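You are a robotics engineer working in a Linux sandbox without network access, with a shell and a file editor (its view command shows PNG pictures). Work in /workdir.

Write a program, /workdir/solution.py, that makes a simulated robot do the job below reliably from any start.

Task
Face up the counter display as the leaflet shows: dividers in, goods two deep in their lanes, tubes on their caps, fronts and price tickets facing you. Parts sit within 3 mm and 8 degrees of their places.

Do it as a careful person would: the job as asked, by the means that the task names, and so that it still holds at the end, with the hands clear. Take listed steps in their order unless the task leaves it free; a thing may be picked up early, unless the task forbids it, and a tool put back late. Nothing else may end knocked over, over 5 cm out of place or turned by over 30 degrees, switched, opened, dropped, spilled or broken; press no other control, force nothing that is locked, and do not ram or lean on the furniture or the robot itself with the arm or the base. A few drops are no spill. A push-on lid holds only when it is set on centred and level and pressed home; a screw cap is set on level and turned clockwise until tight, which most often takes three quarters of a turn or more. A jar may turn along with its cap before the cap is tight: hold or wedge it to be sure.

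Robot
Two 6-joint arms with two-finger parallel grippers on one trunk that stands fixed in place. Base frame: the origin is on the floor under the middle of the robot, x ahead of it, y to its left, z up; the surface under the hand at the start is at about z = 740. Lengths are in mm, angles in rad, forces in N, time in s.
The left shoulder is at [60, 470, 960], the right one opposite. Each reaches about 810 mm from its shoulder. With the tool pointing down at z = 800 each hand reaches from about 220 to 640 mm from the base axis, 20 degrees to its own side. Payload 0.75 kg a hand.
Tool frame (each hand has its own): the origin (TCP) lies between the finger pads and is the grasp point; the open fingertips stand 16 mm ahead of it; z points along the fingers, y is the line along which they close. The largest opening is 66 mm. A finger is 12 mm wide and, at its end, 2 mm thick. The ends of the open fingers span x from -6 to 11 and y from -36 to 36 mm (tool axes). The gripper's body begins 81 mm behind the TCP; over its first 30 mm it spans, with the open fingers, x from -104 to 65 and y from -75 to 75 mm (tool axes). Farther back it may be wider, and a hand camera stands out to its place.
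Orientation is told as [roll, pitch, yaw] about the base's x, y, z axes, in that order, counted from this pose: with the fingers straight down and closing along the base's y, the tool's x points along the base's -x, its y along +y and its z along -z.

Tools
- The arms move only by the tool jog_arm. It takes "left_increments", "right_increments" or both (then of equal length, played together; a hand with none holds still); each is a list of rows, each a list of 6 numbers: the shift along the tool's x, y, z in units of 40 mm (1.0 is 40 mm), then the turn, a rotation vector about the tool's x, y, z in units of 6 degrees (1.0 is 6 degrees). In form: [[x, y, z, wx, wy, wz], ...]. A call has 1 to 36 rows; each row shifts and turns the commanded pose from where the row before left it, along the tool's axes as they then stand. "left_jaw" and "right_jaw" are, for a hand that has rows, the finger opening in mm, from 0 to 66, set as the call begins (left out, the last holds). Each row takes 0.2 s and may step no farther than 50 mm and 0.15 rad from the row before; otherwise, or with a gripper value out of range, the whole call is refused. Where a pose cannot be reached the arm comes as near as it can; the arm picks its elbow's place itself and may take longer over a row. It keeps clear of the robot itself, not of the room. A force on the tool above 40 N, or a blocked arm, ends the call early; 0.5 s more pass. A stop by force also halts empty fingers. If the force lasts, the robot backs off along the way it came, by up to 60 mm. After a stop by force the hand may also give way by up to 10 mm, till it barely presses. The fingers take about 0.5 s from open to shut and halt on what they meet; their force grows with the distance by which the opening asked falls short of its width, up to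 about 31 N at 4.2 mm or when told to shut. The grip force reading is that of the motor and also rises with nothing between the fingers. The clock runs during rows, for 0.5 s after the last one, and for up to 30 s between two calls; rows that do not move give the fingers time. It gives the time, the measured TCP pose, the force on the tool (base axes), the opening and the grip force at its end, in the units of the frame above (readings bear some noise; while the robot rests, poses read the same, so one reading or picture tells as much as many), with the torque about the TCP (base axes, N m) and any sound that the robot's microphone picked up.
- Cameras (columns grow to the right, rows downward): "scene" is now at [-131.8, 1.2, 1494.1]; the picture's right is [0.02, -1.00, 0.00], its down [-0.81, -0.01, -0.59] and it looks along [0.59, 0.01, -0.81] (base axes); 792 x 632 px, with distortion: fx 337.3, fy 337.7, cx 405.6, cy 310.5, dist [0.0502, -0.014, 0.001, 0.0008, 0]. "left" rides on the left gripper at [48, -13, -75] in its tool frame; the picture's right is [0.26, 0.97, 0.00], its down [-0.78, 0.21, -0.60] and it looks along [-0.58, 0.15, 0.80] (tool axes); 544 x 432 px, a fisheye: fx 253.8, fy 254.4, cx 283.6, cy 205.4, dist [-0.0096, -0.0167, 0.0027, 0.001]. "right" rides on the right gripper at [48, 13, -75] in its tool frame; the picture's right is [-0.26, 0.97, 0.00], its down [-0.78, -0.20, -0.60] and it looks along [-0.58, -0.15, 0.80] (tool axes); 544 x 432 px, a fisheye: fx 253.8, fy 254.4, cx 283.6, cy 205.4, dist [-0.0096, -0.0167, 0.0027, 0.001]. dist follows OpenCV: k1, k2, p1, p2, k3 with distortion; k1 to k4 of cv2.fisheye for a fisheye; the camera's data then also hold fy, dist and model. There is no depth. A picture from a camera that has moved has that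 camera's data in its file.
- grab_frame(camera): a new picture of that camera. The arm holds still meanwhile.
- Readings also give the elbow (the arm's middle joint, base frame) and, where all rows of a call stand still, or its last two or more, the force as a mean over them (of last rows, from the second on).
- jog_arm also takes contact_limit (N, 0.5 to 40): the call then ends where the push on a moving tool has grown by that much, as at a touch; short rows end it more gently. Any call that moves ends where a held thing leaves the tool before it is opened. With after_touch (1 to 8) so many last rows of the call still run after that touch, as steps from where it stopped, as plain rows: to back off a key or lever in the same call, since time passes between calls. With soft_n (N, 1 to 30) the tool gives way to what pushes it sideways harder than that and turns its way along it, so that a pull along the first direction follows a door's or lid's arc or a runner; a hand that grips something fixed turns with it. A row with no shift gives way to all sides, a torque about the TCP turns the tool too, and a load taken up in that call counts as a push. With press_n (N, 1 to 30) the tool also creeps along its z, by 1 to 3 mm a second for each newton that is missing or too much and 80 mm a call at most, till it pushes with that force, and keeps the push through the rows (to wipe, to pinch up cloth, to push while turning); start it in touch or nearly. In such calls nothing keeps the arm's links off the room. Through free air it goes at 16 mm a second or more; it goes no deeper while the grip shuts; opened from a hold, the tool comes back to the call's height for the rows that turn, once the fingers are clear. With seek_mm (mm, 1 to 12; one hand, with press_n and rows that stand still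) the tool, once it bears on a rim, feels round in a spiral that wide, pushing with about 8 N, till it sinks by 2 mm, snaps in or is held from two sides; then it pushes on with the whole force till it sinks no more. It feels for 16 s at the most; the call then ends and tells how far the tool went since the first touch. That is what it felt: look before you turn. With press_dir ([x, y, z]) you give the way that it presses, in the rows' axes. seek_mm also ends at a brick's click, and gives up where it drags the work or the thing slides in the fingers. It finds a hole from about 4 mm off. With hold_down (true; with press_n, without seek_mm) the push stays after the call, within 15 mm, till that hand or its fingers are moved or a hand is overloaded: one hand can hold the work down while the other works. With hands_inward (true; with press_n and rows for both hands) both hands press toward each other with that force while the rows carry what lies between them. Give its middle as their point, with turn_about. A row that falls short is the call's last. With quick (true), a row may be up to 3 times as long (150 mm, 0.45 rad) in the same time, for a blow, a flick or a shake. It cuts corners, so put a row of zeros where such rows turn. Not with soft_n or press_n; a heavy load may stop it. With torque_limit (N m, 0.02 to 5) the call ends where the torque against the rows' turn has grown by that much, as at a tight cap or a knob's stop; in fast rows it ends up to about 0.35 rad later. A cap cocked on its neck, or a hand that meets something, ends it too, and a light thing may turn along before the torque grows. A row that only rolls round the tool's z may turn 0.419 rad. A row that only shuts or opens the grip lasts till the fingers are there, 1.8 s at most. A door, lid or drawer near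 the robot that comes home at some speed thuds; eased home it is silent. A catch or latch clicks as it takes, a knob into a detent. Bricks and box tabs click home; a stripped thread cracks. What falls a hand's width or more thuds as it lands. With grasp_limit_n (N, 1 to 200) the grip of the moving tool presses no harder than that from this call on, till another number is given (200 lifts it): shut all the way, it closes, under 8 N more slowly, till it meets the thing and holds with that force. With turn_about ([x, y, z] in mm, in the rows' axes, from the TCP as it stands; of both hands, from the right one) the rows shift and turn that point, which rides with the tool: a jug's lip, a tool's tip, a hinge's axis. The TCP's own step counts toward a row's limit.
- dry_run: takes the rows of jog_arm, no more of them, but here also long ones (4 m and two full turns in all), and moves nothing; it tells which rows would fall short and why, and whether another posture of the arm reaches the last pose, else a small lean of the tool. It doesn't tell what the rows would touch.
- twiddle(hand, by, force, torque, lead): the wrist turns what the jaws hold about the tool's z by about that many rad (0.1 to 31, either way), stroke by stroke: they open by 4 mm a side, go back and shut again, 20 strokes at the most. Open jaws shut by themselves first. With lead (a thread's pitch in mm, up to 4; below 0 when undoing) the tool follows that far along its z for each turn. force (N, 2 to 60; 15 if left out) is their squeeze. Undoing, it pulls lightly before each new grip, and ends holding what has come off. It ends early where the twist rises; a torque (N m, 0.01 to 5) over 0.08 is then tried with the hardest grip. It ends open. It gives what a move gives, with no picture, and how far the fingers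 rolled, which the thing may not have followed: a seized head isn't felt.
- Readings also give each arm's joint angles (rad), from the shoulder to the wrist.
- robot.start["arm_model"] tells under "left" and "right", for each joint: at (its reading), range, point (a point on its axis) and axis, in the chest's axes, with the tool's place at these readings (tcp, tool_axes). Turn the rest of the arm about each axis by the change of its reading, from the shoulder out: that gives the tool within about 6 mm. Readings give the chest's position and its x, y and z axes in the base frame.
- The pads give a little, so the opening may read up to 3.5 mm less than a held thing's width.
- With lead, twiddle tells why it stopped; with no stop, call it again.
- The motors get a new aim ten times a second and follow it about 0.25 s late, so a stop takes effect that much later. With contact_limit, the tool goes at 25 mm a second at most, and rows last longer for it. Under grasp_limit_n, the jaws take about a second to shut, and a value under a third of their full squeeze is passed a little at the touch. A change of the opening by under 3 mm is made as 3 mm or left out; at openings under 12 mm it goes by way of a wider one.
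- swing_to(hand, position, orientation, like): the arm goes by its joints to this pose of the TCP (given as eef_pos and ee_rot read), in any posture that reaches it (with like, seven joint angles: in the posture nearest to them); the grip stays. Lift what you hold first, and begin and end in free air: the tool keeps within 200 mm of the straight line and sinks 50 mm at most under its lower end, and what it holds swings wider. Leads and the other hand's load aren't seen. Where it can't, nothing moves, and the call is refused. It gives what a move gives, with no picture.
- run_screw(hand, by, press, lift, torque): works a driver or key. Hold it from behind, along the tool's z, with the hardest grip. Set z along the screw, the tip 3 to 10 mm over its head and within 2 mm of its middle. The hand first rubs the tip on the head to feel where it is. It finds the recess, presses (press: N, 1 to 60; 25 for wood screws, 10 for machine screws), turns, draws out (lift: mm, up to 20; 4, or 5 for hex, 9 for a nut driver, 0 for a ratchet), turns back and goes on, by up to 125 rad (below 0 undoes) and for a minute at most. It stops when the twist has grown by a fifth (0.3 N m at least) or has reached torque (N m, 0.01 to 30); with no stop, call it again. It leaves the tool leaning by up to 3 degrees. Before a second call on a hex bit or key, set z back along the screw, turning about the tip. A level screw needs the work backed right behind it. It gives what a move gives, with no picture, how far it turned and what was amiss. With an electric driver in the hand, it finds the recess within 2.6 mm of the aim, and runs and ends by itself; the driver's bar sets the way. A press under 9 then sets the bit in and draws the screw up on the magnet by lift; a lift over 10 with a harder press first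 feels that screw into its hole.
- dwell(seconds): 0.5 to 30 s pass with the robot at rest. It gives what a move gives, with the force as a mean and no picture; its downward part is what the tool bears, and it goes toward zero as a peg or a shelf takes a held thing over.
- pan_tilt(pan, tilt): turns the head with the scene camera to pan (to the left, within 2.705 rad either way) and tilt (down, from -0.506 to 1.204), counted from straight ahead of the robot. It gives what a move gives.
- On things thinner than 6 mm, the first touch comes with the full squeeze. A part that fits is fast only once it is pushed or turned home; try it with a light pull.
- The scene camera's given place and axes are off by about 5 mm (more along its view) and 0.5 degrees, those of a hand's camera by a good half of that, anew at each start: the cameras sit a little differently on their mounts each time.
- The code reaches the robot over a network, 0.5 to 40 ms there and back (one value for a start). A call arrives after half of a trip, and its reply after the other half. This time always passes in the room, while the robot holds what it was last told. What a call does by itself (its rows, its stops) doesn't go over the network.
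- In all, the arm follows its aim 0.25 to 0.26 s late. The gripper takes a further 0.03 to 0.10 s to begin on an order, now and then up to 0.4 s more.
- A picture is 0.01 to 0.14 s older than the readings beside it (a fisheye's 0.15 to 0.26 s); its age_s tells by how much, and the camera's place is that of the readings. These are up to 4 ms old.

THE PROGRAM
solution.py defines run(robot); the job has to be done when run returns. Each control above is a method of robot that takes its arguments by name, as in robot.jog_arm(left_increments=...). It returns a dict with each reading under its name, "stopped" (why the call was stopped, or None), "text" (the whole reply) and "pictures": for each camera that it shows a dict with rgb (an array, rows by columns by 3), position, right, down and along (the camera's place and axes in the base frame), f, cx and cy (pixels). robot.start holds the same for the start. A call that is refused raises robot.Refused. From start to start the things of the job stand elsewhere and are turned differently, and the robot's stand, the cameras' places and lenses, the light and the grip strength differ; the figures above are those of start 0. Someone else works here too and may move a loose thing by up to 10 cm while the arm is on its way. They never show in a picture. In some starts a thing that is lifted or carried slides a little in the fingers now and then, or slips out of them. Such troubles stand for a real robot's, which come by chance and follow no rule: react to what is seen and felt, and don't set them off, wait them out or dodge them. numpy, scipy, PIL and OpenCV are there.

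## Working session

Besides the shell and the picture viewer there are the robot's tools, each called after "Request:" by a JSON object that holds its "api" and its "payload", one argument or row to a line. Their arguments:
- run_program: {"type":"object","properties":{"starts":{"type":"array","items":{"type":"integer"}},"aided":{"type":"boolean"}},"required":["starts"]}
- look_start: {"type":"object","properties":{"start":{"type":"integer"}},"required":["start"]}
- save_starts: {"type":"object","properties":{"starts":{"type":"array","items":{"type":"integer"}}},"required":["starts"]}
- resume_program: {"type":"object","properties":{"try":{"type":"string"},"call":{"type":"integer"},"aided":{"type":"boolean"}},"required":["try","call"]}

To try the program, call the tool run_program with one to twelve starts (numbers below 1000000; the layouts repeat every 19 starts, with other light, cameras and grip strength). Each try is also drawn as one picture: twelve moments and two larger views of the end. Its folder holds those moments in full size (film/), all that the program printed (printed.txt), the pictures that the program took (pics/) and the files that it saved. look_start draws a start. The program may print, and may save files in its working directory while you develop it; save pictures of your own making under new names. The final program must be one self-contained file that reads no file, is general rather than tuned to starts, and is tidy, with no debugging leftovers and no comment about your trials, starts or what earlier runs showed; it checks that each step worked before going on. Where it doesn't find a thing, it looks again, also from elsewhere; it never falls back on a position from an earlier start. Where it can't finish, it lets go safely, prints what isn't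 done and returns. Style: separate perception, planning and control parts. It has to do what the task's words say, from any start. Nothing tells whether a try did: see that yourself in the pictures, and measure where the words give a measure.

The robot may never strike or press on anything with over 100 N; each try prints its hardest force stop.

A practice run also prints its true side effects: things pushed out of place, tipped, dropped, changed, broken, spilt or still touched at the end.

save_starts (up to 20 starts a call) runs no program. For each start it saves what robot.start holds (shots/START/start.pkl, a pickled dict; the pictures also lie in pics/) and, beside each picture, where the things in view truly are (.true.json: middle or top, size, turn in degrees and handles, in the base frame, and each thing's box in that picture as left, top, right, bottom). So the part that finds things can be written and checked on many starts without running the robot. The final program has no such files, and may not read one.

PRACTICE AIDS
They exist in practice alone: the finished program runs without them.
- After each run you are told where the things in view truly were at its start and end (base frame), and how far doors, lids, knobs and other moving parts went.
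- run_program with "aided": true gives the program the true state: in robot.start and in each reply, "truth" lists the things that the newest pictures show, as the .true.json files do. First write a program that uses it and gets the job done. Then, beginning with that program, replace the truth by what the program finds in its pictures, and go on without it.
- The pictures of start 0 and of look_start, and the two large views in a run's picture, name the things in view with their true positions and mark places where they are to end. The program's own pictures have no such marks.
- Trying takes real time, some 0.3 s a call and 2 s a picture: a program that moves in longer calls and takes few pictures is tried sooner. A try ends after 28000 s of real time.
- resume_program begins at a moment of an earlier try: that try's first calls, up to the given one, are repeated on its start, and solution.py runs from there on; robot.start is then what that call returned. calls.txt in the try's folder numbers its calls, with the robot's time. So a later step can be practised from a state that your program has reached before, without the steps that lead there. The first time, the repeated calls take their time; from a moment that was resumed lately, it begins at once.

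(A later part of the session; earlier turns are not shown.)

```bash
cd /workdir; cat src/i_carry.py src/c_watch.py
```

```text
# ======================================================================
# Control: picking and placing
# ======================================================================

APPROACH, HOVER, FIRM = 12.0, 3.5, 3.0
MOST_SLIDE, MOST_LAG = 11.0, 20.0
EMPTY_GAP = 1.0
PUSH_GAP, PUSH_HEIGHT = 16.0, 42.0
PUSH_TIP, PULL_TIP, MOST_LEAN = -3.0, -10.0, 1.7


class Carry:
    """One hop, carried out. Whatever happens, it ends with the hand empty and drawn back.

    visit is the end of the hop that is being worked on, goal is where the thing is to be let go, slack is the
    arm's strain in free air just above there, and watcher is the other hand's sense while that looks on.
    drift is how far goods are expected to end from where they are aimed at their place.
    """

    def __init__(self, rig, hop, drift):
        self.rig, self.scene, self.hop, self.drift = rig, rig.scene, hop, drift
        self.arm, self.thing = rig.arms[hop.source.arm.hand], hop.thing
        self.visit, self.goal, self.slack, self.watcher = hop.source, None, 0.0, None
        self.gap = WIDE_OPEN if hop.source.twist else hop.grasp.gap
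        self.missing = [thing.missing for thing in self.scene.things]

    @property
    def holds(self):
        return self.thing.carrier is not None and self.arm.gap > EMPTY_GAP

    @property
    def foot(self):
        return self.thing.local[:3, 3]

    def run(self):
        source = self.hop.source
        way_back = replace(self.hop, place=self.thing.place, target=replace(source, pose=source.pose @ standing(0, 0, 0, source.twist)))
        try:
            self.approach()
            if self.hop.nudges:
                self.nudge()
            else:
                self.pick()
                self.deliver(self.hop)
        except Trouble as trouble:
            self.rig.planner.shunned.append(self.visit)
            if self.holds and not isinstance(trouble, (Slipped, Stalled)):
                with suppress(Trouble):
                    self.deliver(way_back)
            self.let_go()
            raise

    def deliver(self, hop):
        """Take the thing to a hop's target and put it down; the rest of the way is planned anew whenever it has slid."""
        for _ in range(3):
            onward, grip = self.rig.planner.onward(hop, self.arm.q), inverse(self.thing.local)
            if onward is None:
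                self.visit = hop.target
                raise Trouble(f"there is nowhere to put the {self.thing.kind.name}")
            self.visit, gate = onward.target, onward.target.postures[GATE]
            if self.watcher is None or np.abs(gate - self.arm.q).max() > 0.2:
                self.watcher = None
                self.rig.go(self.arm, gate)
                self.watcher = self.rig.post_watcher(self.arm, self.thing, self.visit)
                self.look()
            if np.linalg.norm(difference(inverse(self.thing.local), grip) * np.repeat([1, 100], 3)) < 3:
                break
        self.put(onward.place)

    def let_go(self):
        """Set down what the hand still holds right where it is, note where it may be, and draw back."""
        arm, thing = self.arm, self.thing
        with suppress(Trouble):
            self.slack = arm.strain()
            while self.holds and self.pressure() < 2 * FIRM and thing.spot[2] > self.scene.table.pose[2, 3] - 15:
                arm.slide(shifted(arm.pose, -12 * UP))
        if thing.carrier is not None:
            near = [visit.pose for visit in (self.hop.source, self.visit) if np.linalg.norm(visit.pose[:2, 3] - thing.pose[:2, 3]) < 30]
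            ground = near[0][2, 3] if near else self.scene.table.pose[2, 3]
            self.scene.leave(thing, arm.sense, standing(*thing.pose[:2, 3], ground, yaw_of(thing.pose)), None)
            thing.doubt()
        elif thing.kind in TICKETS:
            thing.doubt()
        if EMPTY_GAP < arm.gap < self.hop.grasp.gap - 3:
            with suppress(Trouble):
                arm.set_jaw(self.hop.grasp.gap)
        self.rig.withdraw(arm)

    def look(self):
        """Look with the hand's own camera, which sees too little of a held thing to find it anew, and with the watcher's."""
        thing = self.thing
        self.rig.look(self.arm.sense, suspect=thing if self.watcher is thing.carrier is None else None)
        if self.watcher:
            if thing.carrier:
                self.scene.belief.loosen(thing, 0.7 * freedom(thing))
            self.rig.look(self.watcher, suspect=thing, only=True)

    def confirm(self):
        """Look whether the thing still stands where the hop begins, and nothing has come into the way or gone astray."""
        self.look()
        moved = difference(self.thing.pose, self.visit.pose)
        if self.thing.missing or np.linalg.norm(moved[:3]) > 8 or np.linalg.norm(moved[3:]) > 0.17:
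            raise Trouble(f"the {self.thing.kind.name} has moved")
        if any(thing.missing and not missing for thing, missing in zip(self.scene.things, self.missing)):
            raise Trouble("something has been moved")
        line = self.arm.model.line(self.arm.q, self.grasp_pose())
        if line is None or self.rig.mover(self.arm, but=[self.thing]).clearance(line).min() < 1:
            raise Trouble(f"something is in the way to the {self.thing.kind.name}")

    def grasp_pose(self, back=0.0):
        return self.thing.pose @ self.hop.source.grip @ pose(None, (0, 0, -back))

    def approach(self):
        """Bring the open fingers around the thing."""
        arm = self.arm
        if arm.gap > self.gap + 2:
            arm.set_jaw(self.gap)
        self.rig.go(arm, self.hop.source.postures[OUTSIDE])
        arm.open(self.gap)
        self.rig.look(self.rig.head)
        self.confirm()
        arm.slide(self.grasp_pose(36))
        self.confirm()
        arm.trim(self.grasp_pose(36), TCP, 2.0, tries=3)
        arm.slide(self.grasp_pose())
        arm.trim(self.grasp_pose(), TCP, 1.3, tries=3)

    def pick(self):
        arm, thing, grasp, source = self.arm, self.thing, self.hop.grasp, self.hop.source
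        arm.set_jaw(0)
        if arm.gap < EMPTY_GAP or abs(arm.gap - grasp.width) > 5:
            thing.doubt()
            arm.set_jaw(self.gap)
            raise Trouble(f"the fingers did not close on the {thing.kind.name}")
        self.scene.take(thing, arm.sense, grasp, source.twist)
        above, gate = stations(arm.pose, source.lift)[[ABOVE, GATE]]
        arm.slide(above)
        if arm.pose[2, 3] < above[2, 3] - MOST_LAG:
            arm.aim = None
            raise Stalled(f"the {thing.kind.name} does not come off the ground")
        arm.slide(gate)

    def holding_pose(self, up, back=0.0):
        """The tool's pose at which the thing, as it sits in the fingers, is so high over its goal and so far behind it."""
        return shifted(self.goal.pose, up * UP + back * self.goal.pose[:3, 0]) @ inverse(self.thing.local)

    def height(self):
        return self.thing.pose[2, 3] - self.goal.pose[2, 3]

    def most_height(self):
        """How high the corner of the thing's foot is that is farthest over its goal."""
        points = self.thing.shape.points
        points = points[points[:, 2] < 0.1]
        return (transform(self.thing.pose, points) - transform(self.goal.pose, points))[:, 2].max()

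    def pressure(self):
        """By how many mm the arm's aim lies below what the thing rests on."""
        return self.arm.strain() - self.slack

    def descend(self, up):
        """Bring the thing to a height over its goal, if the hand has room for that."""
        arm = self.arm
        line = arm.model.line(arm.q, self.holding_pose(up))
        if line is None or replace(self.rig.mover(arm), load=None).clearance(line[-1])[0] < 0:
            raise Trouble(f"the {self.thing.kind.name} has slid too far in the fingers")
        arm.slide(self.holding_pose(up), step=4)

    def touch_down(self):
        """Lower the thing with the shoulder until it rests on something."""
        for _ in range(5):
            self.arm.lower(max(self.height(), 1) + FIRM + 1, self.foot)
            if self.pressure() > FIRM:
                return
        raise Trouble(f"the {self.thing.kind.name} meets no ground")

    def hover(self, up):
        """Hold the thing just over a height above its goal, so that the shoulder alone can lower it there."""
        arm = self.arm
        for _ in range(4):
            if self.pressure() > FIRM and self.height() < up + HOVER + 2:
                arm.lower(self.height() - up - HOVER - self.pressure(), self.foot)
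            arm.trim(self.holding_pose(up), self.foot, 0.7, HOVER)
            self.look()
            if np.linalg.norm(arm.miss(self.holding_pose(up), self.foot, HOVER)[0]) < 1:
                break

    def set_down(self, exactly):
        """Stand the thing on its goal. With no one watching, the first touch tells how far it has slid in the fingers."""
        arm, thing = self.arm, self.thing
        self.descend(HOVER)
        if not (exactly and self.watcher):
            self.touch_down()
            thing.local = inverse(arm.pose) @ shifted(thing.pose, -min(self.height(), MOST_SLIDE) * UP)
        for _ in range(3 * exactly):
            self.hover(0)
            self.touch_down()
            if np.linalg.norm(thing.pose[:2, 3] - self.goal.pose[:2, 3]) < 1.2:
                break
        if exactly and self.height() > MOST_SLIDE / 2:
            raise Trouble(f"the {thing.kind.name} comes to rest too high")

    def insert(self, depth):
        """Lower the thing so deep into a groove or slot, with both its ends."""
        arm, thing = self.arm, self.thing
        for _ in range(5):
            self.descend(depth + HOVER)
            self.hover(depth)
            arm.lower(self.height() - depth + 3, self.foot)
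            arm.slide(self.goal.pose @ pose(None, -2.5 * UP) @ inverse(thing.local), step=2.5)
            self.look()
            if self.most_height() < depth * (0.5 if self.watcher else 0.7):
                return
            arm.lower(self.height() - depth - HOVER - max(self.pressure(), 0) - 3, self.foot)
        raise Trouble(f"the {thing.kind.name} does not go in")

    def put(self, place):
        arm, thing, visit = self.arm, self.thing, self.visit
        self.goal = Body(thing.shape, visit.pose @ pose(None, -self.drift * bool(place)))
        self.goal.hand_over(self.scene.display)
        depth, setback = sunk_depth(self.goal.local[:3, 3]), place.setback if place else 0.0
        try:
            arm.slide(self.holding_pose(visit.lift, setback), self.holding_pose(depth + APPROACH, setback))
            self.slack = arm.strain()
            self.look()
            if depth:
                self.insert(depth)
            else:
                self.set_down(place is not None)
        except Trouble as trouble:
            if self.holds and not isinstance(trouble, Slipped):
                arm.slide(*stations(arm.pose, visit.lift - max(self.height(), 0))[[ABOVE, GATE]])
            raise
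        rest = self.goal.pose if depth else shifted(self.goal.pose, (thing.pose - self.goal.pose)[:3, 3] * [1, 1, 0])
        self.scene.leave(thing, arm.sense, rest, place)
        if place and thing.kind in TICKETS:
            self.straighten()
        else:
            arm.set_jaw(self.hop.grasp.gap)
        self.draw_back()

    def draw_back(self):
        for _ in range(2):
            self.arm.slide(self.arm.pose @ pose(None, (0, 0, -STANDOFF / 2)))
            self.look()

    def nudge(self):
        self.watcher = self.rig.post_watcher(self.arm, self.thing, self.visit)
        self.look()
        self.straighten()
        self.draw_back()

    def straighten(self):
        """Push a leaning ticket upright with the near fingertip, so that it drops into its slot; the far one can pull it back."""
        arm, thing, scene = self.arm, self.thing, self.scene
        arm.set_jaw(PUSH_GAP)
        for extra in (0.0, 0.7, 1.4, 2.1):
            if scene.sits_well(thing, MOST_LEAN):
                break
            seat, way = scene.where(thing.place), -1 if scene.lean(thing) > MOST_LEAN else 1
            tip, run_up = np.array([(PUSH_TIP if way > 0 else PULL_TIP) + way * extra, 0, PUSH_HEIGHT]), 2.5 * way * seat[:3, 0]
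            tools = seat @ pose(turn_y(-PUSH_LEANS), tip) @ pose(None, (PUSH_GAP / 2, 0, -TICKET_PINCH_Z)) @ self.hop.grasp.pose
            start = self.rig.mover(arm, but=[thing]).roomiest(arm.q, shifted(tools, -run_up))
            if start is None:
                raise Trouble(f"the {thing.kind.name} cannot be pushed upright")
            arm.slide(start, step=3)
            tool = shifted(start, run_up)
            arm.trim(tool, transform(inverse(tool) @ seat, tip), 1.2, tries=4)
            scene.settle(thing, seat, 2)
            self.look()


# ======================================================================
# Perception: searching a picture by colour
# ======================================================================

SURPRISE, MOTLEY = 9.0, 3.5


def tints(colours):
    """Brightness and a hue vector, such that shade changes mostly the first."""
    opponent = (colours @ OPPONENT.T).astype(np.float32)
    return np.concatenate([np.log(opponent[..., :1] + 30), opponent[..., 1:] / (opponent[..., :1] + 50)], -1)


def mismatch(seen, expected):
    """How unlike two tints are, in squared tolerances; a hue may be much paler or deeper than expected."""
    strength = np.hypot(expected[..., 1], expected[..., 2]) + 1e-6
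    off = seen - expected
    along = (off[..., 1] * expected[..., 1] + off[..., 2] * expected[..., 2]) / strength
    across = (off[..., 1] * expected[..., 2] - off[..., 2] * expected[..., 1]) / strength
    return (off[..., 0] / 0.2) ** 2 + (along / (0.025 + 0.3 * strength)) ** 2 + (across / (0.022 + 0.08 * strength)) ** 2


def most_surprise(shape):
    return MOTLEY if shape.motley else SURPRISE


@dataclass
class Sighting:
    """The best pose of a shape for each way of turning it, and how much of the picture each would explain."""
    poses: np.ndarray
    gains: np.ndarray
    quality: float
    share: float

    @property
    def pose(self):
        return self.poses.reshape(-1, 4, 4)[np.argmax(self.gains)]


class Search:
    """A picture read against the bodies that are known, to find what else it shows."""

    def __init__(self, view):
        self.view, self.layers = view, {}
        self.grid = view.grid(2) - 0.5
        self.bodies = self.depth = self.surprise = None

    @cached_property
    def seen(self):
        return tints(self.view.rgb * self.view.gain)

    @cached_property
    def rays(self):
        return self.view.rays(self.grid.reshape(-1, 2))

    @cached_property
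    def inside(self):
        return self.view.shows(self.view.grid(1), 2)

    def layer(self, body):
        key = body, body.pose.tobytes()
        if key not in self.layers:
            eye, rotation = self.view.pose[:3, 3], body.pose[:3, :3]
            depth, paint, normal = body.shape.cast((eye - body.pose[:3, 3]) @ rotation, self.rays @ rotation)
            hit = np.flatnonzero(np.isfinite(depth))
            self.layers[key] = hit, depth[hit], lit(paint[hit], normal[hit] @ rotation[2])
        return self.layers[key]

    def against(self, bodies):
        """Note how far away these bodies are at each pixel, and how badly they explain its colour."""
        self.bodies, count = bodies, len(self.rays)
        depth, colour, most = np.full(count, 1e4), np.tile(WALL_COLOUR, (count, 1)), np.full(count, MOTLEY)
        for body in bodies:
            hit, far, paint = self.layer(body)
            nearer = far < depth[hit]
            hit = hit[nearer]
            depth[hit], colour[hit], most[hit] = far[nearer], paint[nearer], most_surprise(body.shape)

        def image(values, method):
            small = values.reshape(*self.grid.shape[:2], -1).astype(np.float32)
            return cv2.resize(small, self.inside.shape[::-1], interpolation=method)
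        self.depth = image(depth, cv2.INTER_NEAREST) * self.inside
        self.surprise = np.minimum(mismatch(self.seen, tints(image(colour, cv2.INTER_LINEAR))), image(most, cv2.INTER_NEAREST))
        return self

    def lookup(self, points):
        """The pixels of points, and whether they are in plain view."""
        column, row = np.moveaxis(np.clip(np.rint(self.view.pixels(points)), 0, np.array(self.inside.shape[::-1]) - 1).astype(int), -1, 0)
        return (row, column), self.depth[row, column] > np.linalg.norm(points - self.view.pose[:3, 3], axis=-1) - 12

    def score(self, shape, poses, count):
        """For each pose: how much better the picture is explained with the shape there, and its area in view, and in all."""
        points, normals, paint, area = shape.swatches
        points, normals = transform(poses, points[:count]), normals[:count] @ np.swapaxes(poses[..., :3, :3], -1, -2)
        weight = np.maximum(np.sum(normals * unit(self.view.pose[:3, 3] - points), -1), 0) * area / points.shape[-2]
        at, shown = self.lookup(points)
        gain = self.surprise[at] - np.minimum(mismatch(self.seen[at], tints(lit(paint[:count], normals[..., 2]))), most_surprise(shape))
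        return np.sum(weight * shown * gain, -1), np.sum(weight * shown, -1), np.sum(weight, -1)

    def locate(self, shape, spots, ways, step):
        """Where a shape fits best, given spots on a grid of that step and the ways in which it may rest on a spot."""
        turned = ways.reshape(-1, 4, 4)
        for trials, count, keep in ((turned[::min(1 + len(turned) // 12, 3)], 80, 25), (turned, 200, 1)):
            gains = np.array([self.score(shape, shifted(trial, spots), count)[0] for trial in trials])
            spots = spots[np.argsort(-gains.max(0))[:keep]] if keep > 1 else spots[gains.argmax(1)]
        poses = shifted(turned, spots)
        for size in (0.6 * step, 0.3 * step, 0.15 * step):
            poses = shifted(poses[:, None], corners((-size, 0, size), (-size, 0, size), (0,)))
            poses = poses[np.arange(len(poses)), self.score(shape, poses, 700)[0].argmax(1)]
        gains, shown, whole = self.score(shape, poses, 2500)
        best = np.argmax(gains)
        return Sighting(poses.reshape(ways.shape), gains.reshape(ways.shape[:-2]), gains[best] / max(shown[best], 1), shown[best] / whole[best])
```

```bash
cd /workdir; cat src/f_plans.py
```

```text
# ======================================================================
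# Planning: which hand takes what, how, and by way of which spots
# ======================================================================

MODELS = tuple(Kinematics(hand) for hand in SIDES)
MARGIN = np.array([0.1, 0.05, 0.17, 0.1, 0.1, 0.1])
EASY_TORQUE = 10.7
STANDOFF, HOP_COST, ORDER_WEIGHT = 90.0, 5.0, 2.5
LIFTS = (30.0, 56.0, 112.0)
TWISTS = np.array([-50, -35, -18, 18, 35, 50]) * DEG
SURE_TWIST = 20 * DEG
TICKET_LEANS = np.array([12, 15, 18, 21, 24]) * DEG
PUSH_LEANS = np.arange(15, 36, 3) * DEG
TICKET_BITE = 3.5
GRIP, OUTSIDE, ABOVE, GATE = 0, 4, 6, 8
SIGHT_LINES = 4000
HAND_CORNERS = np.vstack([solid.points for solid in finger_solids(WIDE_OPEN)] + gripper_parts("left"))
ANY_THING = Shape([block(TABLE_X, TABLE_Y, (0, 205))])


def stations(tools, lift):
    """Tool poses on the empty hand's way from a grasp (up to OUTSIDE) and on the loaded hand's (up to GATE)."""
    back = np.array([0, 12, 28, 55, STANDOFF, 0, 0, 25, 50])[:, None]
    up = np.array([0, 0, 0, 0, 0, 0.5, 1, 1, 1])[:, None] * lift
    return shifted(tools[..., None, :, :], up * UP - back * tools[..., None, :3, 2])


def reach(tools, payload, caution=1.0):
    """Postures for rows of tool poses, by arm and wrist bend, and the strain of each row on joint limits and shoulder."""
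    q = np.swapaxes(np.stack([model.solve(tools) for model in MODELS]), -2, -3)
    room = np.minimum(q - JOINT_LOW, JOINT_HIGH - q).min(-2) / MARGIN
    room[..., 4] = np.minimum(room[..., 4], np.abs(q[..., 4]).min(-1) / 0.25)
    easy = (room.min(-1) > caution) & (np.ptp(q, axis=-2).max(-1) < 1.5 - 0.3 * caution)
    strain = np.where(easy, np.sum(np.maximum(room, 1) ** -2.0, -1), np.inf)
    strain[easy] += (2 * np.maximum(MODELS[0].torques(q[easy, GRIP], payload)[:, 1] - EASY_TORQUE, 0)) ** 2
    return q, strain


@dataclass
class Visit:
    """A hand's visit to a pose of a thing: the postures at its stations, and how the thing is lifted and twisted."""
    arm: Kinematics
    pose: np.ndarray
    lift: float
    twist: float
    postures: np.ndarray

    @property
    def grip(self):
        """The tool's pose at the grasp, counted from the thing."""
        return inverse(self.pose) @ self.arm.tool(self.postures[GRIP])


def swept(thing, visit):
    """The postures that mark out the room an arm takes as it puts a thing down; it leans farther to push a ticket home."""
    postures, push = visit.postures[[GRIP, OUTSIDE, ABOVE, GATE]], None
    if thing.kind in TICKETS:
        lean = np.arcsin(abs(visit.arm.tool(postures[0])[2, 1]))
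        leaning = visit.pose @ pose(turn_y(lean - PUSH_LEANS[-1])) @ visit.grip
        push = visit.arm.track(stations(leaning, 0)[:OUTSIDE + 1], postures[0])
    return postures if push is None else np.vstack([postures, push[[GRIP, OUTSIDE]]])


class Access:
    """The cheapest known visits to take or leave a thing somewhere, by arm, grasp and wrist bend.

    Visits that are much like a shunned one cost more.
    """

    def __init__(self, kind, shunned=()):
        self.kind, self.shunned = kind, shunned
        self.costs = np.full((2, len(kind.grasps), 2), np.inf)
        self.visits = np.empty(self.costs.shape, object)

    @property
    def least(self):
        return self.costs.min()

    @property
    def best(self):
        return self.visits.flat[np.argmin(self.costs)]

    def add(self, at, lift, bodies, twist=0.0, extra=0.0, caution=1.0):
        """Try all grasps on the thing at a pose, and keep the visits that are cheaper than those known."""
        kind, at_turned = self.kind, at @ standing(0, 0, 0, twist)
        things = [body for body in bodies if isinstance(body, Thing)]
        if kind.cloud.clearance(at, things, 5) < -6:
            return self
        tried = np.flatnonzero([grasp.steers or not twist for grasp in kind.grasps])
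        q, costs = reach(stations(at_turned @ kind.tools[tried], lift), kind.mass, caution)
        costs += extra + np.array([kind.grasps[i].cost / 2 for i in tried])[:, None]
        for visit in self.shunned:
            arm = MODELS.index(visit.arm)
            apart = np.linalg.norm((q[arm, :, :, GRIP] - visit.postures[GRIP]) * JOINT_WEIGHT, axis=-1)
            costs[arm] += 4 * np.exp(-np.nan_to_num(apart / 0.25) ** 2)
        gaps = np.array([WIDE_OPEN if twist else kind.grasps[i].gap for i in tried])
        loose = [thing for thing in things if thing.is_loose]
        fixed = [body for body in bodies if body not in loose]
        needed = min(1.5, kind.cloud.clearance(shifted(at, 3 * UP), bodies, 5) - 0.7) - 2 * (1 - caution)
        for arm, gap in itertools.product(range(2), set(gaps)):
            row, bend = np.nonzero((costs[arm] < self.costs[arm, tried]) & (gaps == gap)[:, None])
            if not len(row):
                continue
            ways, grasp = q[arm, row, bend], tried[row]
            room = np.minimum(*[Mover(MODELS[arm], group, gap).clearance(ways.reshape(-1, 6), 25 + more) - more
                                for group, more in ((fixed, 0), (loose, 4 * caution))]).reshape(len(ways), -1).min(1)
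            tools = MODELS[arm].tool(ways[:, [GRIP, ABOVE - 1, ABOVE, ABOVE + 1, GATE]])
            shut = hand_cloud(MODELS[arm].hand, round(min(kind.grasps[i].width for i in grasp)))
            room = np.minimum(room, shut.clearance(tools, things, 25).min(1))
            carried = tools[:, 1:] @ inverse(kind.tools[grasp, None])
            free = (kind.cloud.clearance(carried, bodies, 5).min(1) > needed) & (room > 3.5 * caution)
            total = costs[arm, row, bend] + np.where(free, (9.5 / np.maximum(room, 1)) ** 3, np.inf)
            total[free] += self.grazing(carried[free, 1], carried[free, -1], things)
            for k in np.flatnonzero(total < self.costs[arm, grasp, bend]):
                index = arm, grasp[k], bend[k]
                self.costs[index], self.visits[index] = total[k], Visit(MODELS[arm], at, lift, twist, ways[k])
        return self

    def grazing(self, lifted, drawn_back, things):
        """The cost of each way on which the thing, once lifted, passes closer by other things than it was."""
        room = self.kind.cloud.clearance(np.linspace(lifted, drawn_back, 6), things, 11) if len(lifted) else np.zeros((1, 0))
        return ((room[0] - room.min(0)) / 4) ** 3


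@dataclass
class Hop:
    """One carry of a thing: into its place, or else to a spot on the table, with a visit to the place ahead.

    A hop that only nudges leaves the thing where it is.
    """
    thing: Thing
    place: Place
    grasp: Grasp
    source: Visit
    target: Visit
    cost: float
    ahead: Visit = None
    nudges: bool = False


class Planner:
    def __init__(self, scene, rng):
        self.scene, self.rng = scene, rng
        self.spot_tables, self.entry_costs, self.shunned = {}, {}, []

    def exit(self, thing, bodies):
        """The ways to take a thing from where it is."""
        access = Access(thing.kind.fallen if thing.has_fallen else thing.kind, self.shunned)
        local = transform(inverse(self.scene.display.pose), thing.centre)
        steers = any(grasp.steers for grasp in access.kind.grasps) and tilt_of(thing.pose) < 0.1
        for lift in LIFTS if DISPLAY.hull.distance(local) < 110 else LIFTS[:1]:
            access.add(thing.pose, lift, bodies, extra=(lift - LIFTS[0]) / 200)
            for twist in TWISTS if steers and access.least > 0.9 else ():
                access.add(thing.pose, lift, bodies, twist, 1 + (twist / 0.6) ** 2 + (lift - LIFTS[0]) / 200)
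        return access

    def entry(self, place, bodies, kind=None, caution=1.0):
        """The ways to put a thing into its place. A ticket has to go in leaning, for the goods stand close behind."""
        access, at = Access(kind or place.kind, self.shunned), self.scene.where(place)
        if place.kind in TICKETS:
            for lean in TICKET_LEANS:
                leaning = at @ pose(turn_y(-lean), (place.depth - TICKET_BITE) * UP)
                access.add(leaning, place.lift, bodies, extra=(lean / 0.2) ** 2, caution=caution)
        else:
            for yaw in np.arange(0, 2 * np.pi - 0.1, place.kind.period):
                access.add(at @ standing(0, 0, 0, yaw), place.lift, bodies, caution=caution)
        return access

    def nudge(self, thing):
        """A hop that lays the open fingertips around the top of a ticket which leans in its slot."""
        access, bodies, top = Access(thing.kind, self.shunned), self.scene.bodies(but=[thing]), (TICKET_PINCH_Z + 6) * UP
        for lean in PUSH_LEANS:
            around = pose(self.scene.where(thing.place)[:3, :3] @ turn_y(-lean), transform(thing.pose, top)) @ pose(None, -top)
            access.add(around, thing.place.lift, bodies, extra=((lean - PUSH_LEANS.mean()) / 0.1) ** 2)
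        if np.isinf(access.least):
            return None
        visit, grasp = replace(access.best, pose=thing.pose), thing.kind.grasps[np.argmin(access.costs.min((0, 2)))]
        return Hop(thing, thing.place, grasp, visit, visit, access.least, nudges=True)

    def spots(self, kind):
        """Poses all over the table, for fallen goods also lying ones, and the strain of each by arm and grasp."""
        if kind not in self.spot_tables:
            x, y, yaw = self.rng.uniform((TABLE_X[0] + 25, -560, -np.pi), (300, 560, np.pi), (5000, 3)).T
            x[::3] = self.rng.uniform(TABLE_X[0] + 25, -30, len(x[::3]))
            poses = self.scene.table.pose @ standing(x, y, 0, yaw)
            if kind.grasps is kind.cross_grasps:
                poses = poses @ self.rng.choice(np.concatenate([ways.reshape(-1, 4, 4) for ways in kind.stances]), len(poses))
            poses = poses[(np.abs(poses[:, 1, 3]) < 480) & (self.room_at(kind, poses, [self.scene.display]) > 12)][:1800]
            strain = np.concatenate([self.strain_at(kind, part) for part in batches(poses, 60)], 1)
            self.spot_tables[kind] = poses, np.moveaxis(strain, 0, 1) + [grasp.cost / 2 for grasp in kind.grasps]
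        return self.spot_tables[kind]

    def strain_at(self, kind, poses):
        """How hard a thing is to reach on the bare table, by arm, pose and grasp."""
        tools = poses[:, None] @ kind.tools
        lowest = tools[..., 2, 3] + (tools[..., 2, :3] @ HAND_CORNERS.T).min(-1)
        strain = reach(stations(tools, LIFTS[0])[:, :, [GRIP, OUTSIDE]], kind.mass)[1].min(-1)
        return np.where(lowest > self.scene.table.pose[2, 3] + 3.5, strain, np.inf)

    def room_at(self, kind, poses, bodies):
        """How far a thing standing at each pose would be from other bodies and from the table's edge."""
        inside = transform(inverse(self.scene.table.pose) @ poses, kind.shape.hull.points)
        edge = np.minimum(inside[..., 0] - TABLE_X[0], TABLE_Y[1] - np.abs(inside[..., 1])).min(1)
        return np.minimum(edge, kind.cloud.clearance(poses, [b for b in bodies if b is not self.scene.table], 70))

    def hop(self, thing, place, source, target, onward=0.0):
        """The best single carry between two accesses that does not tip the thing far on its way."""
        costs, hops = source.costs[..., None] + target.costs[:, :, None], []
        for arm, index, first, second in np.argwhere(np.isfinite(costs) & (costs < costs.min() + 6)):
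            grasp, visits = source.kind.grasps[index], (source.visits[arm, index, first], target.visits[arm, index, second])
            way = np.linspace(*(visit.postures[GATE] for visit in visits), 9)
            tilts = tilt_of(MODELS[arm].tool(way) @ inverse(grasp.pose))
            swing = (tilts.max() - tilts[[0, -1]].max()) / (0.3 if grasp.steers else 0.55)
            cost = costs[arm, index, first, second] + 0.25 * np.linalg.norm((way[-1] - way[0]) * JOINT_WEIGHT) + swing ** 2
            if swing < 2 and not (place and abs(visits[0].twist) > SURE_TWIST):
                hops.append(Hop(thing, place, grasp, *visits, cost + onward))
        return min(hops, key=lambda hop: hop.cost, default=None)

    def relay(self, thing, source, finish, bodies, allowed=None):
        """The first hop of the cheapest chain of spots. finish: the last hop's cost by arm and grasp.

        With allowed, a test of spots, the thing is only to be set aside on one that passes it.
        """
        poses, strain = self.spots(source.kind)
        room = self.room_at(thing.kind, poses, bodies)
        crowding = np.where((room > 14) & (allowed is None or allowed(poses)), (25 / np.maximum(room, 1)) ** 2, np.inf)
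        poses, strain, crowding = (values[np.isfinite(crowding)] for values in (poses, strain, crowding))
        walk = np.linalg.norm(poses[:, :3, 3] - thing.pose[:3, 3], axis=1) / 400
        start, checked = source.costs.min(-1), {}
        for _ in range(80 if len(poses) else 0):
            last = (strain + finish).min((1, 2)) + crowding
            middle = strain + last[:, None, None] + HOP_COST
            before = (strain + middle.min(0)).min((1, 2)) + crowding
            onward = np.minimum(last, before)
            if allowed is not None:
                onward = crowding + 0.5 * np.minimum(onward, 20)
            total = (strain + start).min((1, 2)) + onward + walk
            chain = [np.argmin(total)]
            if np.isinf(total[chain[0]]):
                return None
            if allowed is None and before[chain[0]] < last[chain[0]]:
                chain.append(np.argmin((middle + strain[chain[0]]).min((1, 2))))
            unchecked = [spot for spot in chain if spot not in checked]
            if unchecked:
                checked[unchecked[0]] = Access(source.kind, self.shunned).add(poses[unchecked[0]], LIFTS[0], bodies)
                strain[unchecked[0]] = np.maximum(checked[unchecked[0]].costs.min(-1) - 0.3, 0)
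                continue
            hop = self.hop(thing, None, source, checked[chain[0]], onward[chain[0]] + HOP_COST)
            if hop is not None:
                return hop
            crowding[chain[0]] = np.inf
        return None

    def stand_up(self, thing):
        """The first hop of a way to stand fallen goods on the table again; they may have to be laid down another way first."""
        def upright(poses):
            return tilt_of(poses) < 0.1
        bodies = self.scene.bodies(but=[thing])
        source, (poses, strain) = self.exit(thing, bodies), self.spots(thing.kind.fallen)
        finish = strain[upright(poses)].min(0)
        hops = self.relay(thing, source, finish, bodies, upright), self.relay(thing, source, finish + HOP_COST, bodies)
        return min(filter(None, hops), key=lambda hop: hop.cost, default=None)

    def outlook(self, filled, waiting):
        """The least cost of entering all waiting places, in the best order, once others are filled."""
        costs = []
        for place in waiting:
            beside = frozenset(p for p in filled if np.linalg.norm(p.local[:2, 3] - place.local[:2, 3]) < 125)
            if (place, beside) not in self.entry_costs:
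                bodies = [self.scene.display, *self.scene.backdrop] + [Body(p.kind.shape, self.scene.where(p)) for p in beside]
                self.entry_costs[place, beside] = self.entry(place, bodies).costs.min(initial=40)
            costs.append(self.entry_costs[place, beside] + self.outlook(filled | {place}, waiting - {place}))
        return min(costs, default=0.0)

    def first_hops(self, jobs, ignored=()):
        """For pairs of a thing and a place, the first hop of a way that brings it there; cheapest first."""
        filled, waiting = {thing.place for thing in self.scene.things} - {None}, {place for _, place in jobs}
        hops, others = [], []
        for thing, place in jobs:
            bodies = self.scene.bodies(but=(thing, *ignored))
            source, target = self.exit(thing, bodies), self.entry(place, bodies)
            if np.isinf(source.least + target.least):
                continue
            later = ORDER_WEIGHT * self.outlook(filled | {place}, waiting - {place}) + (ORDER_WEIGHT - 1) * target.least
            hops += filter(None, [self.hop(thing, place, source, target, later)])
            if thing.kind not in TICKETS:
                others.append((source.least + target.least + later, thing, source, target, later, bodies))
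        for least, thing, source, target, later, bodies in sorted(others, key=lambda job: job[0]):
            if least + HOP_COST + 2 < min((hop.cost for hop in hops), default=np.inf):
                hop = self.relay(thing, source, target.costs.min(-1) + later, bodies)
                hops += [replace(hop, ahead=target.best)] if hop else []
        return sorted(hops, key=lambda hop: hop.cost)

    def aside(self, thing, keep_off):
        """A hop that sets a thing down in the open, well away from some points."""
        bodies = self.scene.bodies(but=[thing])
        source, place = self.exit(thing, bodies), next(p for p in PLACES[::-1] if p.kind is thing.kind)

        def allowed(poses):
            x, y, _ = transform(inverse(self.scene.display.pose), poses[:, :3, 3]).T
            apart = np.linalg.norm(poses[:, None, :2, 3] - keep_off[:, :2], axis=-1).min(1)
            return (apart > 150) & ((x < 0) | (np.abs(y) > 300))
        return self.relay(thing, source, self.entry(place, [self.scene.display], source.kind).costs.min(-1), bodies, allowed)

    def clearing_hop(self, wanted):
        """A hop that sets aside a loose thing which is in the way of a wanted hop, or of the one after it."""
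        visits = [visit for visit in (wanted.source, wanted.target, wanted.ahead) if visit]
        room = {thing: min(Mover(visit.arm, [thing]).clearance(visit.postures).min() for visit in visits)
                for thing in self.scene.things if thing.is_loose and thing is not wanted.thing}
        blockers = sorted((thing for thing in room if room[thing] < 13), key=room.get)
        links = [visit.arm.links(visit.postures) for visit in visits]
        passed = np.vstack([np.linspace(wrists, tools[:, :3, 3], 5).reshape(-1, 3) for _, wrists, tools, _ in links])
        hop = next(filter(None, (self.aside(thing, passed) for thing in blockers)), None)
        return hop and replace(hop, cost=wanted.cost + len(blockers) * (HOP_COST + 1))

    def shut_in(self):
        """The loose goods that would be hard to take once the rows are filled."""
        scene = self.scene
        bare = [scene.display, scene.table, *scene.backdrop]
        rows = [Body(place.kind.shape, scene.where(place)) for place in PLACES if place.kind in GOODS]
        near = [thing for thing in scene.things if thing.is_loose and thing.kind in GOODS
                and np.linalg.norm(transform(inverse(scene.display.pose), thing.pose[:3, 3]) - (200, 0, 0)) < 290]
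        return [thing for thing in near if self.exit(thing, bare + rows).least > self.exit(thing, bare).least + 4]

    def next_hop(self, jobs):
        """The best next move toward the jobs; None if nothing can be done."""
        hops = self.first_hops(jobs)
        best = hops[0].cost if hops else np.inf
        if jobs[0][1].step == 2:
            for thing in self.shut_in():
                own = [hop for hop in hops if hop.thing is thing]
                hop = own[0] if own and own[0].cost < best + HOP_COST else self.aside(thing, thing.pose[None, :3, 3])
                if hop is not None:
                    return hop
        filled = {thing.place for thing in self.scene.things} - {None}
        if best > ORDER_WEIGHT * self.outlook(filled, {place for _, place in jobs}) + HOP_COST + 3:
            for wanted in self.first_hops(jobs, [thing for thing in self.scene.things if thing.is_loose])[:3]:
                if wanted.cost + HOP_COST + 1 < min((hop.cost for hop in hops), default=np.inf):
                    hops += filter(None, [self.clearing_hop(wanted)])
        return min(hops, key=lambda hop: hop.cost, default=None)

    def onward(self, hop, q):
        """How a hop goes on from a posture, with the thing as it really sits in the fingers: as planned, or else to any spot.

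        A ticket does not stand by itself.
        """
        thing, bodies = hop.thing, self.scene.bodies(but=[hop.thing])
        kind = replace(thing.kind, grasps=[replace(hop.grasp, pose=inverse(thing.local))])
        source, here = Access(kind), (MODELS.index(hop.source.arm), 0, int(q[4] < 0))
        source.costs[here], source.visits[here] = 0, replace(hop.source, postures=np.tile(q, (GATE + 1, 1)))
        if hop.place:
            target = self.entry(hop.place, bodies, kind, 0.5)
        else:
            target = Access(kind).add(hop.target.pose, hop.target.lift, bodies, caution=0.5)
        planned = self.hop(thing, hop.place, source, target)
        if planned or thing.kind in TICKETS:
            return planned
        return self.relay(thing, source, np.zeros((2, 1)), bodies, lambda poses: np.ones(len(poses), bool))

    def viewpoints(self, sense, point, around, tilt, far):
        """Postures from which a hand's camera sees a point along some of the lines of sight given by angles and length."""
        sight = turn_z(around) @ turn_y(np.pi - tilt) @ turn_z(self.rng.uniform(-np.pi, np.pi, SIGHT_LINES))
        cameras = pose(sight @ turn_x(self.rng.uniform(-0.35, 0.05, SIGHT_LINES)), point - far[:, None] * sight[..., 2])
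        q = sense.model.solve(cameras @ inverse(sense.mount))
        q = q[(sense.model.slack(q) > 0.12) & (np.abs(q[..., 4]) > 0.3)]
        return q, (sense.model.tool(q) @ sense.mount)[:, :3, 3]

    def first_free(self, sense, postures, others=()):
        """The first of some postures that keeps well clear of the scene, and above all things while any is still about."""
        scene = self.scene
        about = any(thing.missing or thing.is_loose for thing in scene.things)
        mover = Mover(sense.model, [*scene.bodies(), *others] + about * [Body(ANY_THING, scene.table.pose)])
        for part in batches(postures, 100):
            free = part[mover.clearance(part, 30) >= 30] if len(part) else part
            if len(free):
                return free[0]
        return None

    def vantage(self, sense, point, distance=280.0, azimuth=None):
        """A posture close to its present one from which a hand's camera sees a point."""
        draw = partial(self.rng.uniform, size=SIGHT_LINES)
        around = draw(-np.pi, np.pi) if azimuth is None else azimuth + draw(-0.4, 0.4)
        q, eyes = self.viewpoints(sense, point, around, draw(0 if azimuth is None else 0.55, 0.95), draw(0.75, 1.7) * distance)
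        cost = np.linalg.norm((q - sense.q) * JOINT_WEIGHT, axis=-1) + 2 * np.abs(np.linalg.norm(eyes - point, axis=1) / distance - 1)
        return self.first_free(sense, q[np.argsort(cost)])

    def lookout(self, sense, holder, thing, visit):
        """A posture from which the idle hand's camera sees much of a thing as it is put down, across the holding fingers."""
        draw, point = partial(self.rng.uniform, size=SIGHT_LINES), transform(visit.pose, thing.shape.centre)
        q, eyes = self.viewpoints(sense, point, draw(-np.pi, np.pi), draw(0.5, 1.35), draw(0.5, 1) * sense.range)
        arms = [holder.bodies(posture) for posture in swept(thing, visit)]
        points, normals, _, _ = thing.shape.swatches
        blinds, far, shown = self.scene.present(but=[thing]) + arms[0], np.linalg.norm(eyes - point, axis=1), np.zeros(len(q))
        for start, normal in zip(transform(visit.pose, points[:60]), normals[:60] @ visit.pose[:3, :3].T):
            rays = unit(eyes - start)
            depths = [b.shape.hull.cast(transform(inverse(b.pose), start), rays @ b.pose[:3, :3])[0] for b in blinds]
            shown += (np.min(depths, 0) > far) * np.maximum(rays @ normal, 0) / 60
        worth = shown / far * (0.3 + np.abs(unit(eyes - point) @ visit.arm.tool(visit.postures[GRIP])[:3, 1]))
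        order = np.argsort(0.15 * np.linalg.norm((q - sense.q) * JOINT_WEIGHT, axis=-1) - np.log(worth + 1e-9))
        return self.first_free(sense, q[order[shown[order] > 0.04]], sum(arms, []))
```

```bash
cd /workdir; cat dev/an41.py; echo ------; cat dev/an42.py; echo -----; cat dev/spy.py; echo ----; cat dev/bx.sh; ls /tmp/an41* ; ls runs | tail -30
```

```text
import sys; exec(open('/workdir/dev/lib.py').read())
runs=[r for r in sorted(glob.glob('/workdir/runs/02[2479]_*')) if os.path.exists(r+'/pics.bin') and 'CHECK step 4' in open(r+'/spy.txt').read()]
runs=runs[int(sys.argv[1])::2]; out=[]
for run in runs:
    L=load(run); b=[t for t in L['start']['truth'] if t['name']=='blue price ticket'][0]['centre']; org=np.array([b[0],50*round((b[1]-42.5)/50),740])
    last={}
    for n in L['notes']:
        if n['kind']!='pic' or n['hand']=='scene': continue
        h=n['hand']
        if h in last and np.linalg.norm(last[h]-n['camera'][:3,3])<20: continue
        v,B,al=full(L,n); D=B[0]; truth=L['log'][n['call']-1]['reply']['truth']; items=[]
        for p in PLACES:
            for t in B[1:]:
                if t.shape is p.kind.shape and np.linalg.norm((inverse(D.pose)@t.pose)[:3,3]-p.local[:3,3])<4.5 and tilt_of(t.pose)<.01 and len(expected_edges(v,t,al).points)>=25 and np.linalg.norm(t.centre-v.pose[:3,3])<480: items.append((p,t))
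        if not any(p.kind in GOODS for p,t in items) or len(expected_edges(v,D,al).points)<60: continue
        last[h]=n['camera'][:3,3]
        c0=v.pose; hand=[a for a in al if np.allclose(a.pose,n['tool'])][0]; m=inverse(c0)@hand.pose; o=[t.local for p,t in items]
        def pl(x):
            v.pose=nudged(c0,x[:6]); hand.local=v.pose@m
            for (p,t),a,s in zip(items,o,x[6:].reshape(-1,6)): t.local=nudged(a,s)
        sd=np.concatenate([[2,2,2,.006,.006,.006]]+[RESTING*(3 if p.kind in GOODS else .7) for p,t in items])
        f=align([(v,[D]+[t for p,t in items],al)],pl,np.diag(sd**2),0,(1,.5,.2,0,0))
        for i,(p,t) in enumerate(items):
            if p.kind not in GOODS: continue
            tr=[q for q in truth if q['name']==p.kind.name and np.linalg.norm(q['centre']-org-transform(p.local,p.kind.shape.centre))<8 and q['tilt']<1]
            if not tr: continue
            yaw=(tr[0]['yaw']+90)*DEG; true=(tr[0]['centre']-org+1.4*p.kind.round*np.array([np.cos(yaw),np.sin(yaw),0])-p.local[:3,3])[:2]
            rel=lambda P:(inverse(D.pose)@P)[:2,3]-p.local[:2,3]
            out.append(dict(run=os.path.basename(run),call=n['call'],hand=h,place=p.name,true=true,est=rel(t.pose),kf=rel(o[i]),cov=f.covariance[6+6*i:8+6*i,6+6*i:8+6*i],eye=transform(inverse(D.pose@p.local),c0[:3,3]),sup=f.support[t],cnt=f.count[t],dsup=f.support[D],dcnt=f.count[D],px=v.pixels(t.pose[:3,3]),gap=n['gap']))
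    pickle.dump(out,open('/tmp/an41_%s.pkl'%sys.argv[1],'wb')); print(run,len(out),flush=True)
------
import pickle,numpy as np,collections
np.set_printoptions(precision=2,suppress=True)
R=sum((pickle.load(open('/tmp/an41_%d.pkl'%i,'rb')) for i in (0,1)),[])
# keep only records in which the thing is at its final truth
fin={}
for r in R: fin[r['run'],r['place']]=r['true']
R=[r for r in R if np.abs(r['true']-fin[r['run'],r['place']]).max()<.1 and r['gap']>0]
print(len(R),len(fin))
for r in R:
    r['e']=r['est']-r['true']; e=r['eye']-[0,0,60]; r['far']=np.linalg.norm(e); r['az']=np.degrees(np.arctan2(-e[1],-e[0])); r['el']=np.degrees(np.arcsin(e[2]/r['far'])); r['sd']=np.sqrt(np.trace(r['cov']))
def table(key,edges,sel=lambda r:r['sup']>.45):
    print(key)
    for lo,hi in zip(edges,edges[1:]):
        e=np.array([r['e'] for r in R if lo<=r[key]<hi and sel(r)])
        if len(e)>5: print('  %6.2f %6.2f n %4d mean %s sd %s q95 %.2f'%(lo,hi,len(e),e.mean(0),e.std(0),np.percentile(np.linalg.norm(e,axis=1),95)))
table('far',[0,150,200,250,300,350,400,500]); table('sd',[0,.5,.6,.7,.8,1,1.3,1.6,3]); 
good=lambda r:r['sup']>.45 and r['sd']<1
table('az',[-180,-100,-60,-35,-12,12,35,60,100,180],good); table('el',[0,20,30,40,50,60,70,90],good); table('sup',[0,.45,.55,.65,.75,.85,1],lambda r:r['sd']<1); table('dsup',[0,.5,.6,.7,.8,1],good); table('dcnt',[0,150,250,350,500,2000],good)
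for p in sorted({r['place'] for r in R}):
    e=np.array([r['e'] for r in R if r['place']==p and good(r)]); print(p,len(e),e.mean(0),e.std(0))
-----


import time, traceback, builtins, resource
SPY = open('spy.txt', 'w')
MOST_CALLS = 1700
class Budget(BaseException): pass
def print(*a, loud=False):
    builtins.print(*a, file=SPY, flush=True)
    if loud or not str(a[0]).startswith(('  ', 'HOP')): builtins.print(*[str(x)[:700 if str(a[0]) == 'CRASH' else 150] for x in a])
def fm(v, k=1): return ' '.join('%.1f' % (x * k) for x in v)
def last(robot): return next((e['reply'] for e in robot.log[::-1] if 't' in e.get('reply', {})), robot.start)
def short(b): return ''.join(w[0] for w in b.kind.name.split()) if isinstance(b, Thing) else 'D'
def describe(sc, hop):
    g = hop.grasp.pose; z = g[:3, 2]; goal = inverse(sc.display.pose) @ hop.target.pose
    return '%-18s %s -> %-16s (%4.0f %4.0f %4.0f) %s h%3.0f tilt %2.0f az %3.0f lift %.0f tw %.0f lean %.0f cost %.1f' % (hop.thing.kind.name, np.round(hop.thing.pose[:2, 3]), hop.place.name if hop.place else 'spot', *goal[:2, 3], yaw_of(goal) / DEG, hop.source.arm.hand[0], g[2, 3], np.arccos(-z[2]) / DEG, np.arctan2(-g[0, 1], g[1, 1]) / DEG % 180, hop.source.lift, hop.source.twist / DEG, tilt_of(goal) / DEG, hop.cost)
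def truth_of(robot, scene, thing):
    """true foot (display frame), yaw, tilt"""
    if 'truth' not in robot.start: return None
    b = [t for t in robot.start['truth'] if t['name'] == 'blue price ticket'][0]['centre']; origin = np.array([b[0], 50 * round((b[1] - 42.5) / 50), 740])
    truth = next((e['reply']['truth'] for e in robot.log[::-1] if e['name'] == 'grab_frame' and 'truth' in e.get('reply', {})), [])
    mine = transform(inverse(scene.display.pose), thing.centre); tr = [t for t in truth if t['name'] == thing.kind.name]
    if not tr: return None
    t = min(tr, key=lambda t: np.linalg.norm(t['centre'] - origin - mine)); yaw = (t['yaw'] + 90) * DEG
    return t['centre'] - origin + 1.4 * thing.kind.round * np.array([np.cos(yaw), np.sin(yaw), 0]), yaw, t['tilt']
def truth_error(robot, scene, thing):
    t = truth_of(robot, scene, thing)
    if t is None: return ''
    local = inverse(scene.display.pose) @ thing.pose
    return 'err %s yaw %.1f tilt %s/%.1f' % (fm(transform(local, thing.shape.centre) - t[0]), wrap(yaw_of(local) - t[1], thing.kind.period) / DEG, t[2], tilt_of(thing.pose) / DEG)
def placed_text(robot, scene, thing):
    off = inverse(scene.where(thing.place)) @ thing.pose; t = truth_of(robot, scene, thing)
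    text = 'believed %s %.0f/%.0f' % (fm(off[:3, 3]), wrap(yaw_of(off), thing.kind.period) / DEG, tilt_of(off) / DEG)
    if t: text += ' true %s %.0f/%s' % (fm(t[0] - transform(thing.place.local, thing.shape.centre)), wrap(t[1], thing.kind.period) / DEG, t[2])
    return text
def spy(robot, job):
    rig, scene = job.rig, job.scene; look = rig.finder.look; state = dict(focus=None, troubles=0, hops=0)
    def watched(sense, view, *a, **k):
        if len(robot.log) > MOST_CALLS: raise Budget
        t0 = time.time(); before = sense.body.pose; was = [(t.missing, t.centre, t.pose) for t in scene.things]; seen = look(sense, view, *a, **k); d = difference(sense.body.pose, before); f = state['focus']
        robot.note(kind='pic', hand=sense.name, camera=view.pose, gain=view.gain, tool=sense.body.pose, gap=rig.arms[sense.name].gap if sense.name in SIDES else 0, arms={a.hand: (a.q, a.gap) for a in rig.arms.values()}, display=scene.display.pose, things=[(t.kind.name, t.pose, t.missing) for t in scene.things], seen={scene.things.index(b) if b in scene.things else -1: v for b, v in seen.items()})
        extra = ''
        if f is not None and sense.name != 'scene':
            extra = truth_error(robot, scene, f) + ' at %s' % fm((inverse(scene.display.pose) @ f.pose)[:3, 3])
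            if f.carrier is not None:
                g = state['grasp']; e = difference(f.local, inverse(g.pose)); extra += ' in hand %s|%s' % (fm(transform(f.local, g.pose[:3, 3])), fm(e[3:], 1 / DEG))
        for t, (m, c, p) in zip(scene.things, was):
            if not m and np.linalg.norm(difference(p, t.pose)[3:]) > .5: extra += ' [%s TURN %.0f]' % (short(t), np.linalg.norm(difference(p, t.pose)[3:]) / DEG)
            if t.missing != m and (len(robot.log) > 30 or t.missing): extra += ' [%s %s]' % (short(t), 'LOST' if t.missing else 'found')
            elif not m and np.linalg.norm(t.centre - c) > 5: extra += ' [%s JUMP %.0f]' % (short(t), np.linalg.norm(t.centre - c))
        print('  #%d %s d %.1f/%.1f [%s] %s %.1fs' % (len(robot.log), sense.name[0], np.linalg.norm(d[:3]), np.linalg.norm(d[3:]) / DEG, ' '.join('%s%s%.0f' % ('*' if b is f else '', short(b), 100 * v) for b, v in seen.items() if b is f or v < .5 or b is scene.display), extra, time.time() - t0))
        return seen
    rig.finder.look = watched
    run, pick, touch, check = Carry.run, Carry.pick, Carry.touch_down, Job.check
    def my_run(c):
        state.update(focus=c.thing, grasp=c.hop.grasp, hops=state['hops'] + 1)
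        print('HOP #%d t=%.0f' % (len(robot.log), last(robot)['t']), describe(scene, c.hop)); robot.note(kind='hop', text=describe(scene, c.hop))
        try: run(c)
        except Trouble as e:
            print('  TROUBLE #%d' % len(robot.log), e); state['troubles'] += 1
            if state['troubles'] > 10: raise Budget
            raise
        finally: state['focus'] = None; robot.save()
        if c.thing.place: print('  PLACED', placed_text(robot, scene, c.thing))
        elif c.hop.place: print('  DIVERTED')
    def my_pick(c):
        pick(c); print('  holds: gap %.1f (width %.1f) grip %.1f' % (c.arm.gap, c.hop.grasp.width, last(robot)[c.arm.hand + '_grasp_force']))
    def my_touch(c):
        n, p = len(robot.log), c.pressure(); touch(c); print('  touch: pressure %.1f -> %.1f in %d, height %.1f off %s' % (p, c.pressure(), len(robot.log) - n, c.height(), fm(c.thing.pose[:2, 3] - c.goal.pose[:2, 3])))
    post = rig.post_watcher
    def my_post(arm, thing, visit):
        t0 = time.time(); w = post(arm, thing, visit)
        if w is None: print('  NO WATCHER')
        else:
            e = (w.body.pose @ w.mount)[:3, 3] - transform(visit.pose, thing.shape.centre)
            print('  watcher far %.0f az %.0f elev %.0f across %.2f' % (np.linalg.norm(e), np.arctan2(-e[1], -e[0]) / DEG, np.arcsin(unit(e)[2]) / DEG, abs(unit(e) @ visit.arm.tool(visit.postures[GRIP])[:3, 1])))
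        return w
    rig.post_watcher = my_post
    def my_check(j, step):
        ok = check(j, step); print('  CHECK step', step, ok)
        for t in sorted([t for t in scene.things if t.place and (t.place.step == step or step == 4)], key=lambda t: PLACES.index(t.place)): print('   ', t.place.name, placed_text(robot, scene, t))
        return ok
    Carry.run, Carry.pick, Carry.touch_down, Job.check = my_run, my_pick, my_touch, my_check
    return state
_run, _init = run, Job.__init__
def run(robot):
    robot = Recorder(robot); t0 = time.time(); states = []
    def init(job, r): _init(job, r); states.append(spy(robot, job))
    Job.__init__ = init
    try: _run(robot)
    except Budget: print('BUDGET')
    except Exception: print('CRASH', traceback.format_exc()[-700:])
    finally:
        print('END calls %d hops %d t %.0f real %.0f cpu %.0f MB %d' % (len(robot.log), states[0]['hops'], last(robot)['t'], time.time() - t0, time.process_time(), resource.getrusage(0).ru_maxrss >> 10)); robot.save()
----
#!/bin/bash
cd /workdir; cat src/*.py dev/rec.py "${@/#/dev/}" > solution.py
/tmp/an41_0.pkl
/tmp/an41_1.pkl
029_start73
029_start76
029_start77
030_start78
030_start79
030_start80
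030_start81
030_start82
030_start83
030_start84
030_start85
031_start81
032_start81
033_start81
034_start86
034_start87
034_start88
034_start89
034_start90
034_start91
034_start92
034_start93
035_start100
035_start101
035_start94
035_start95
035_start96
035_start97
035_start98
035_start99
```

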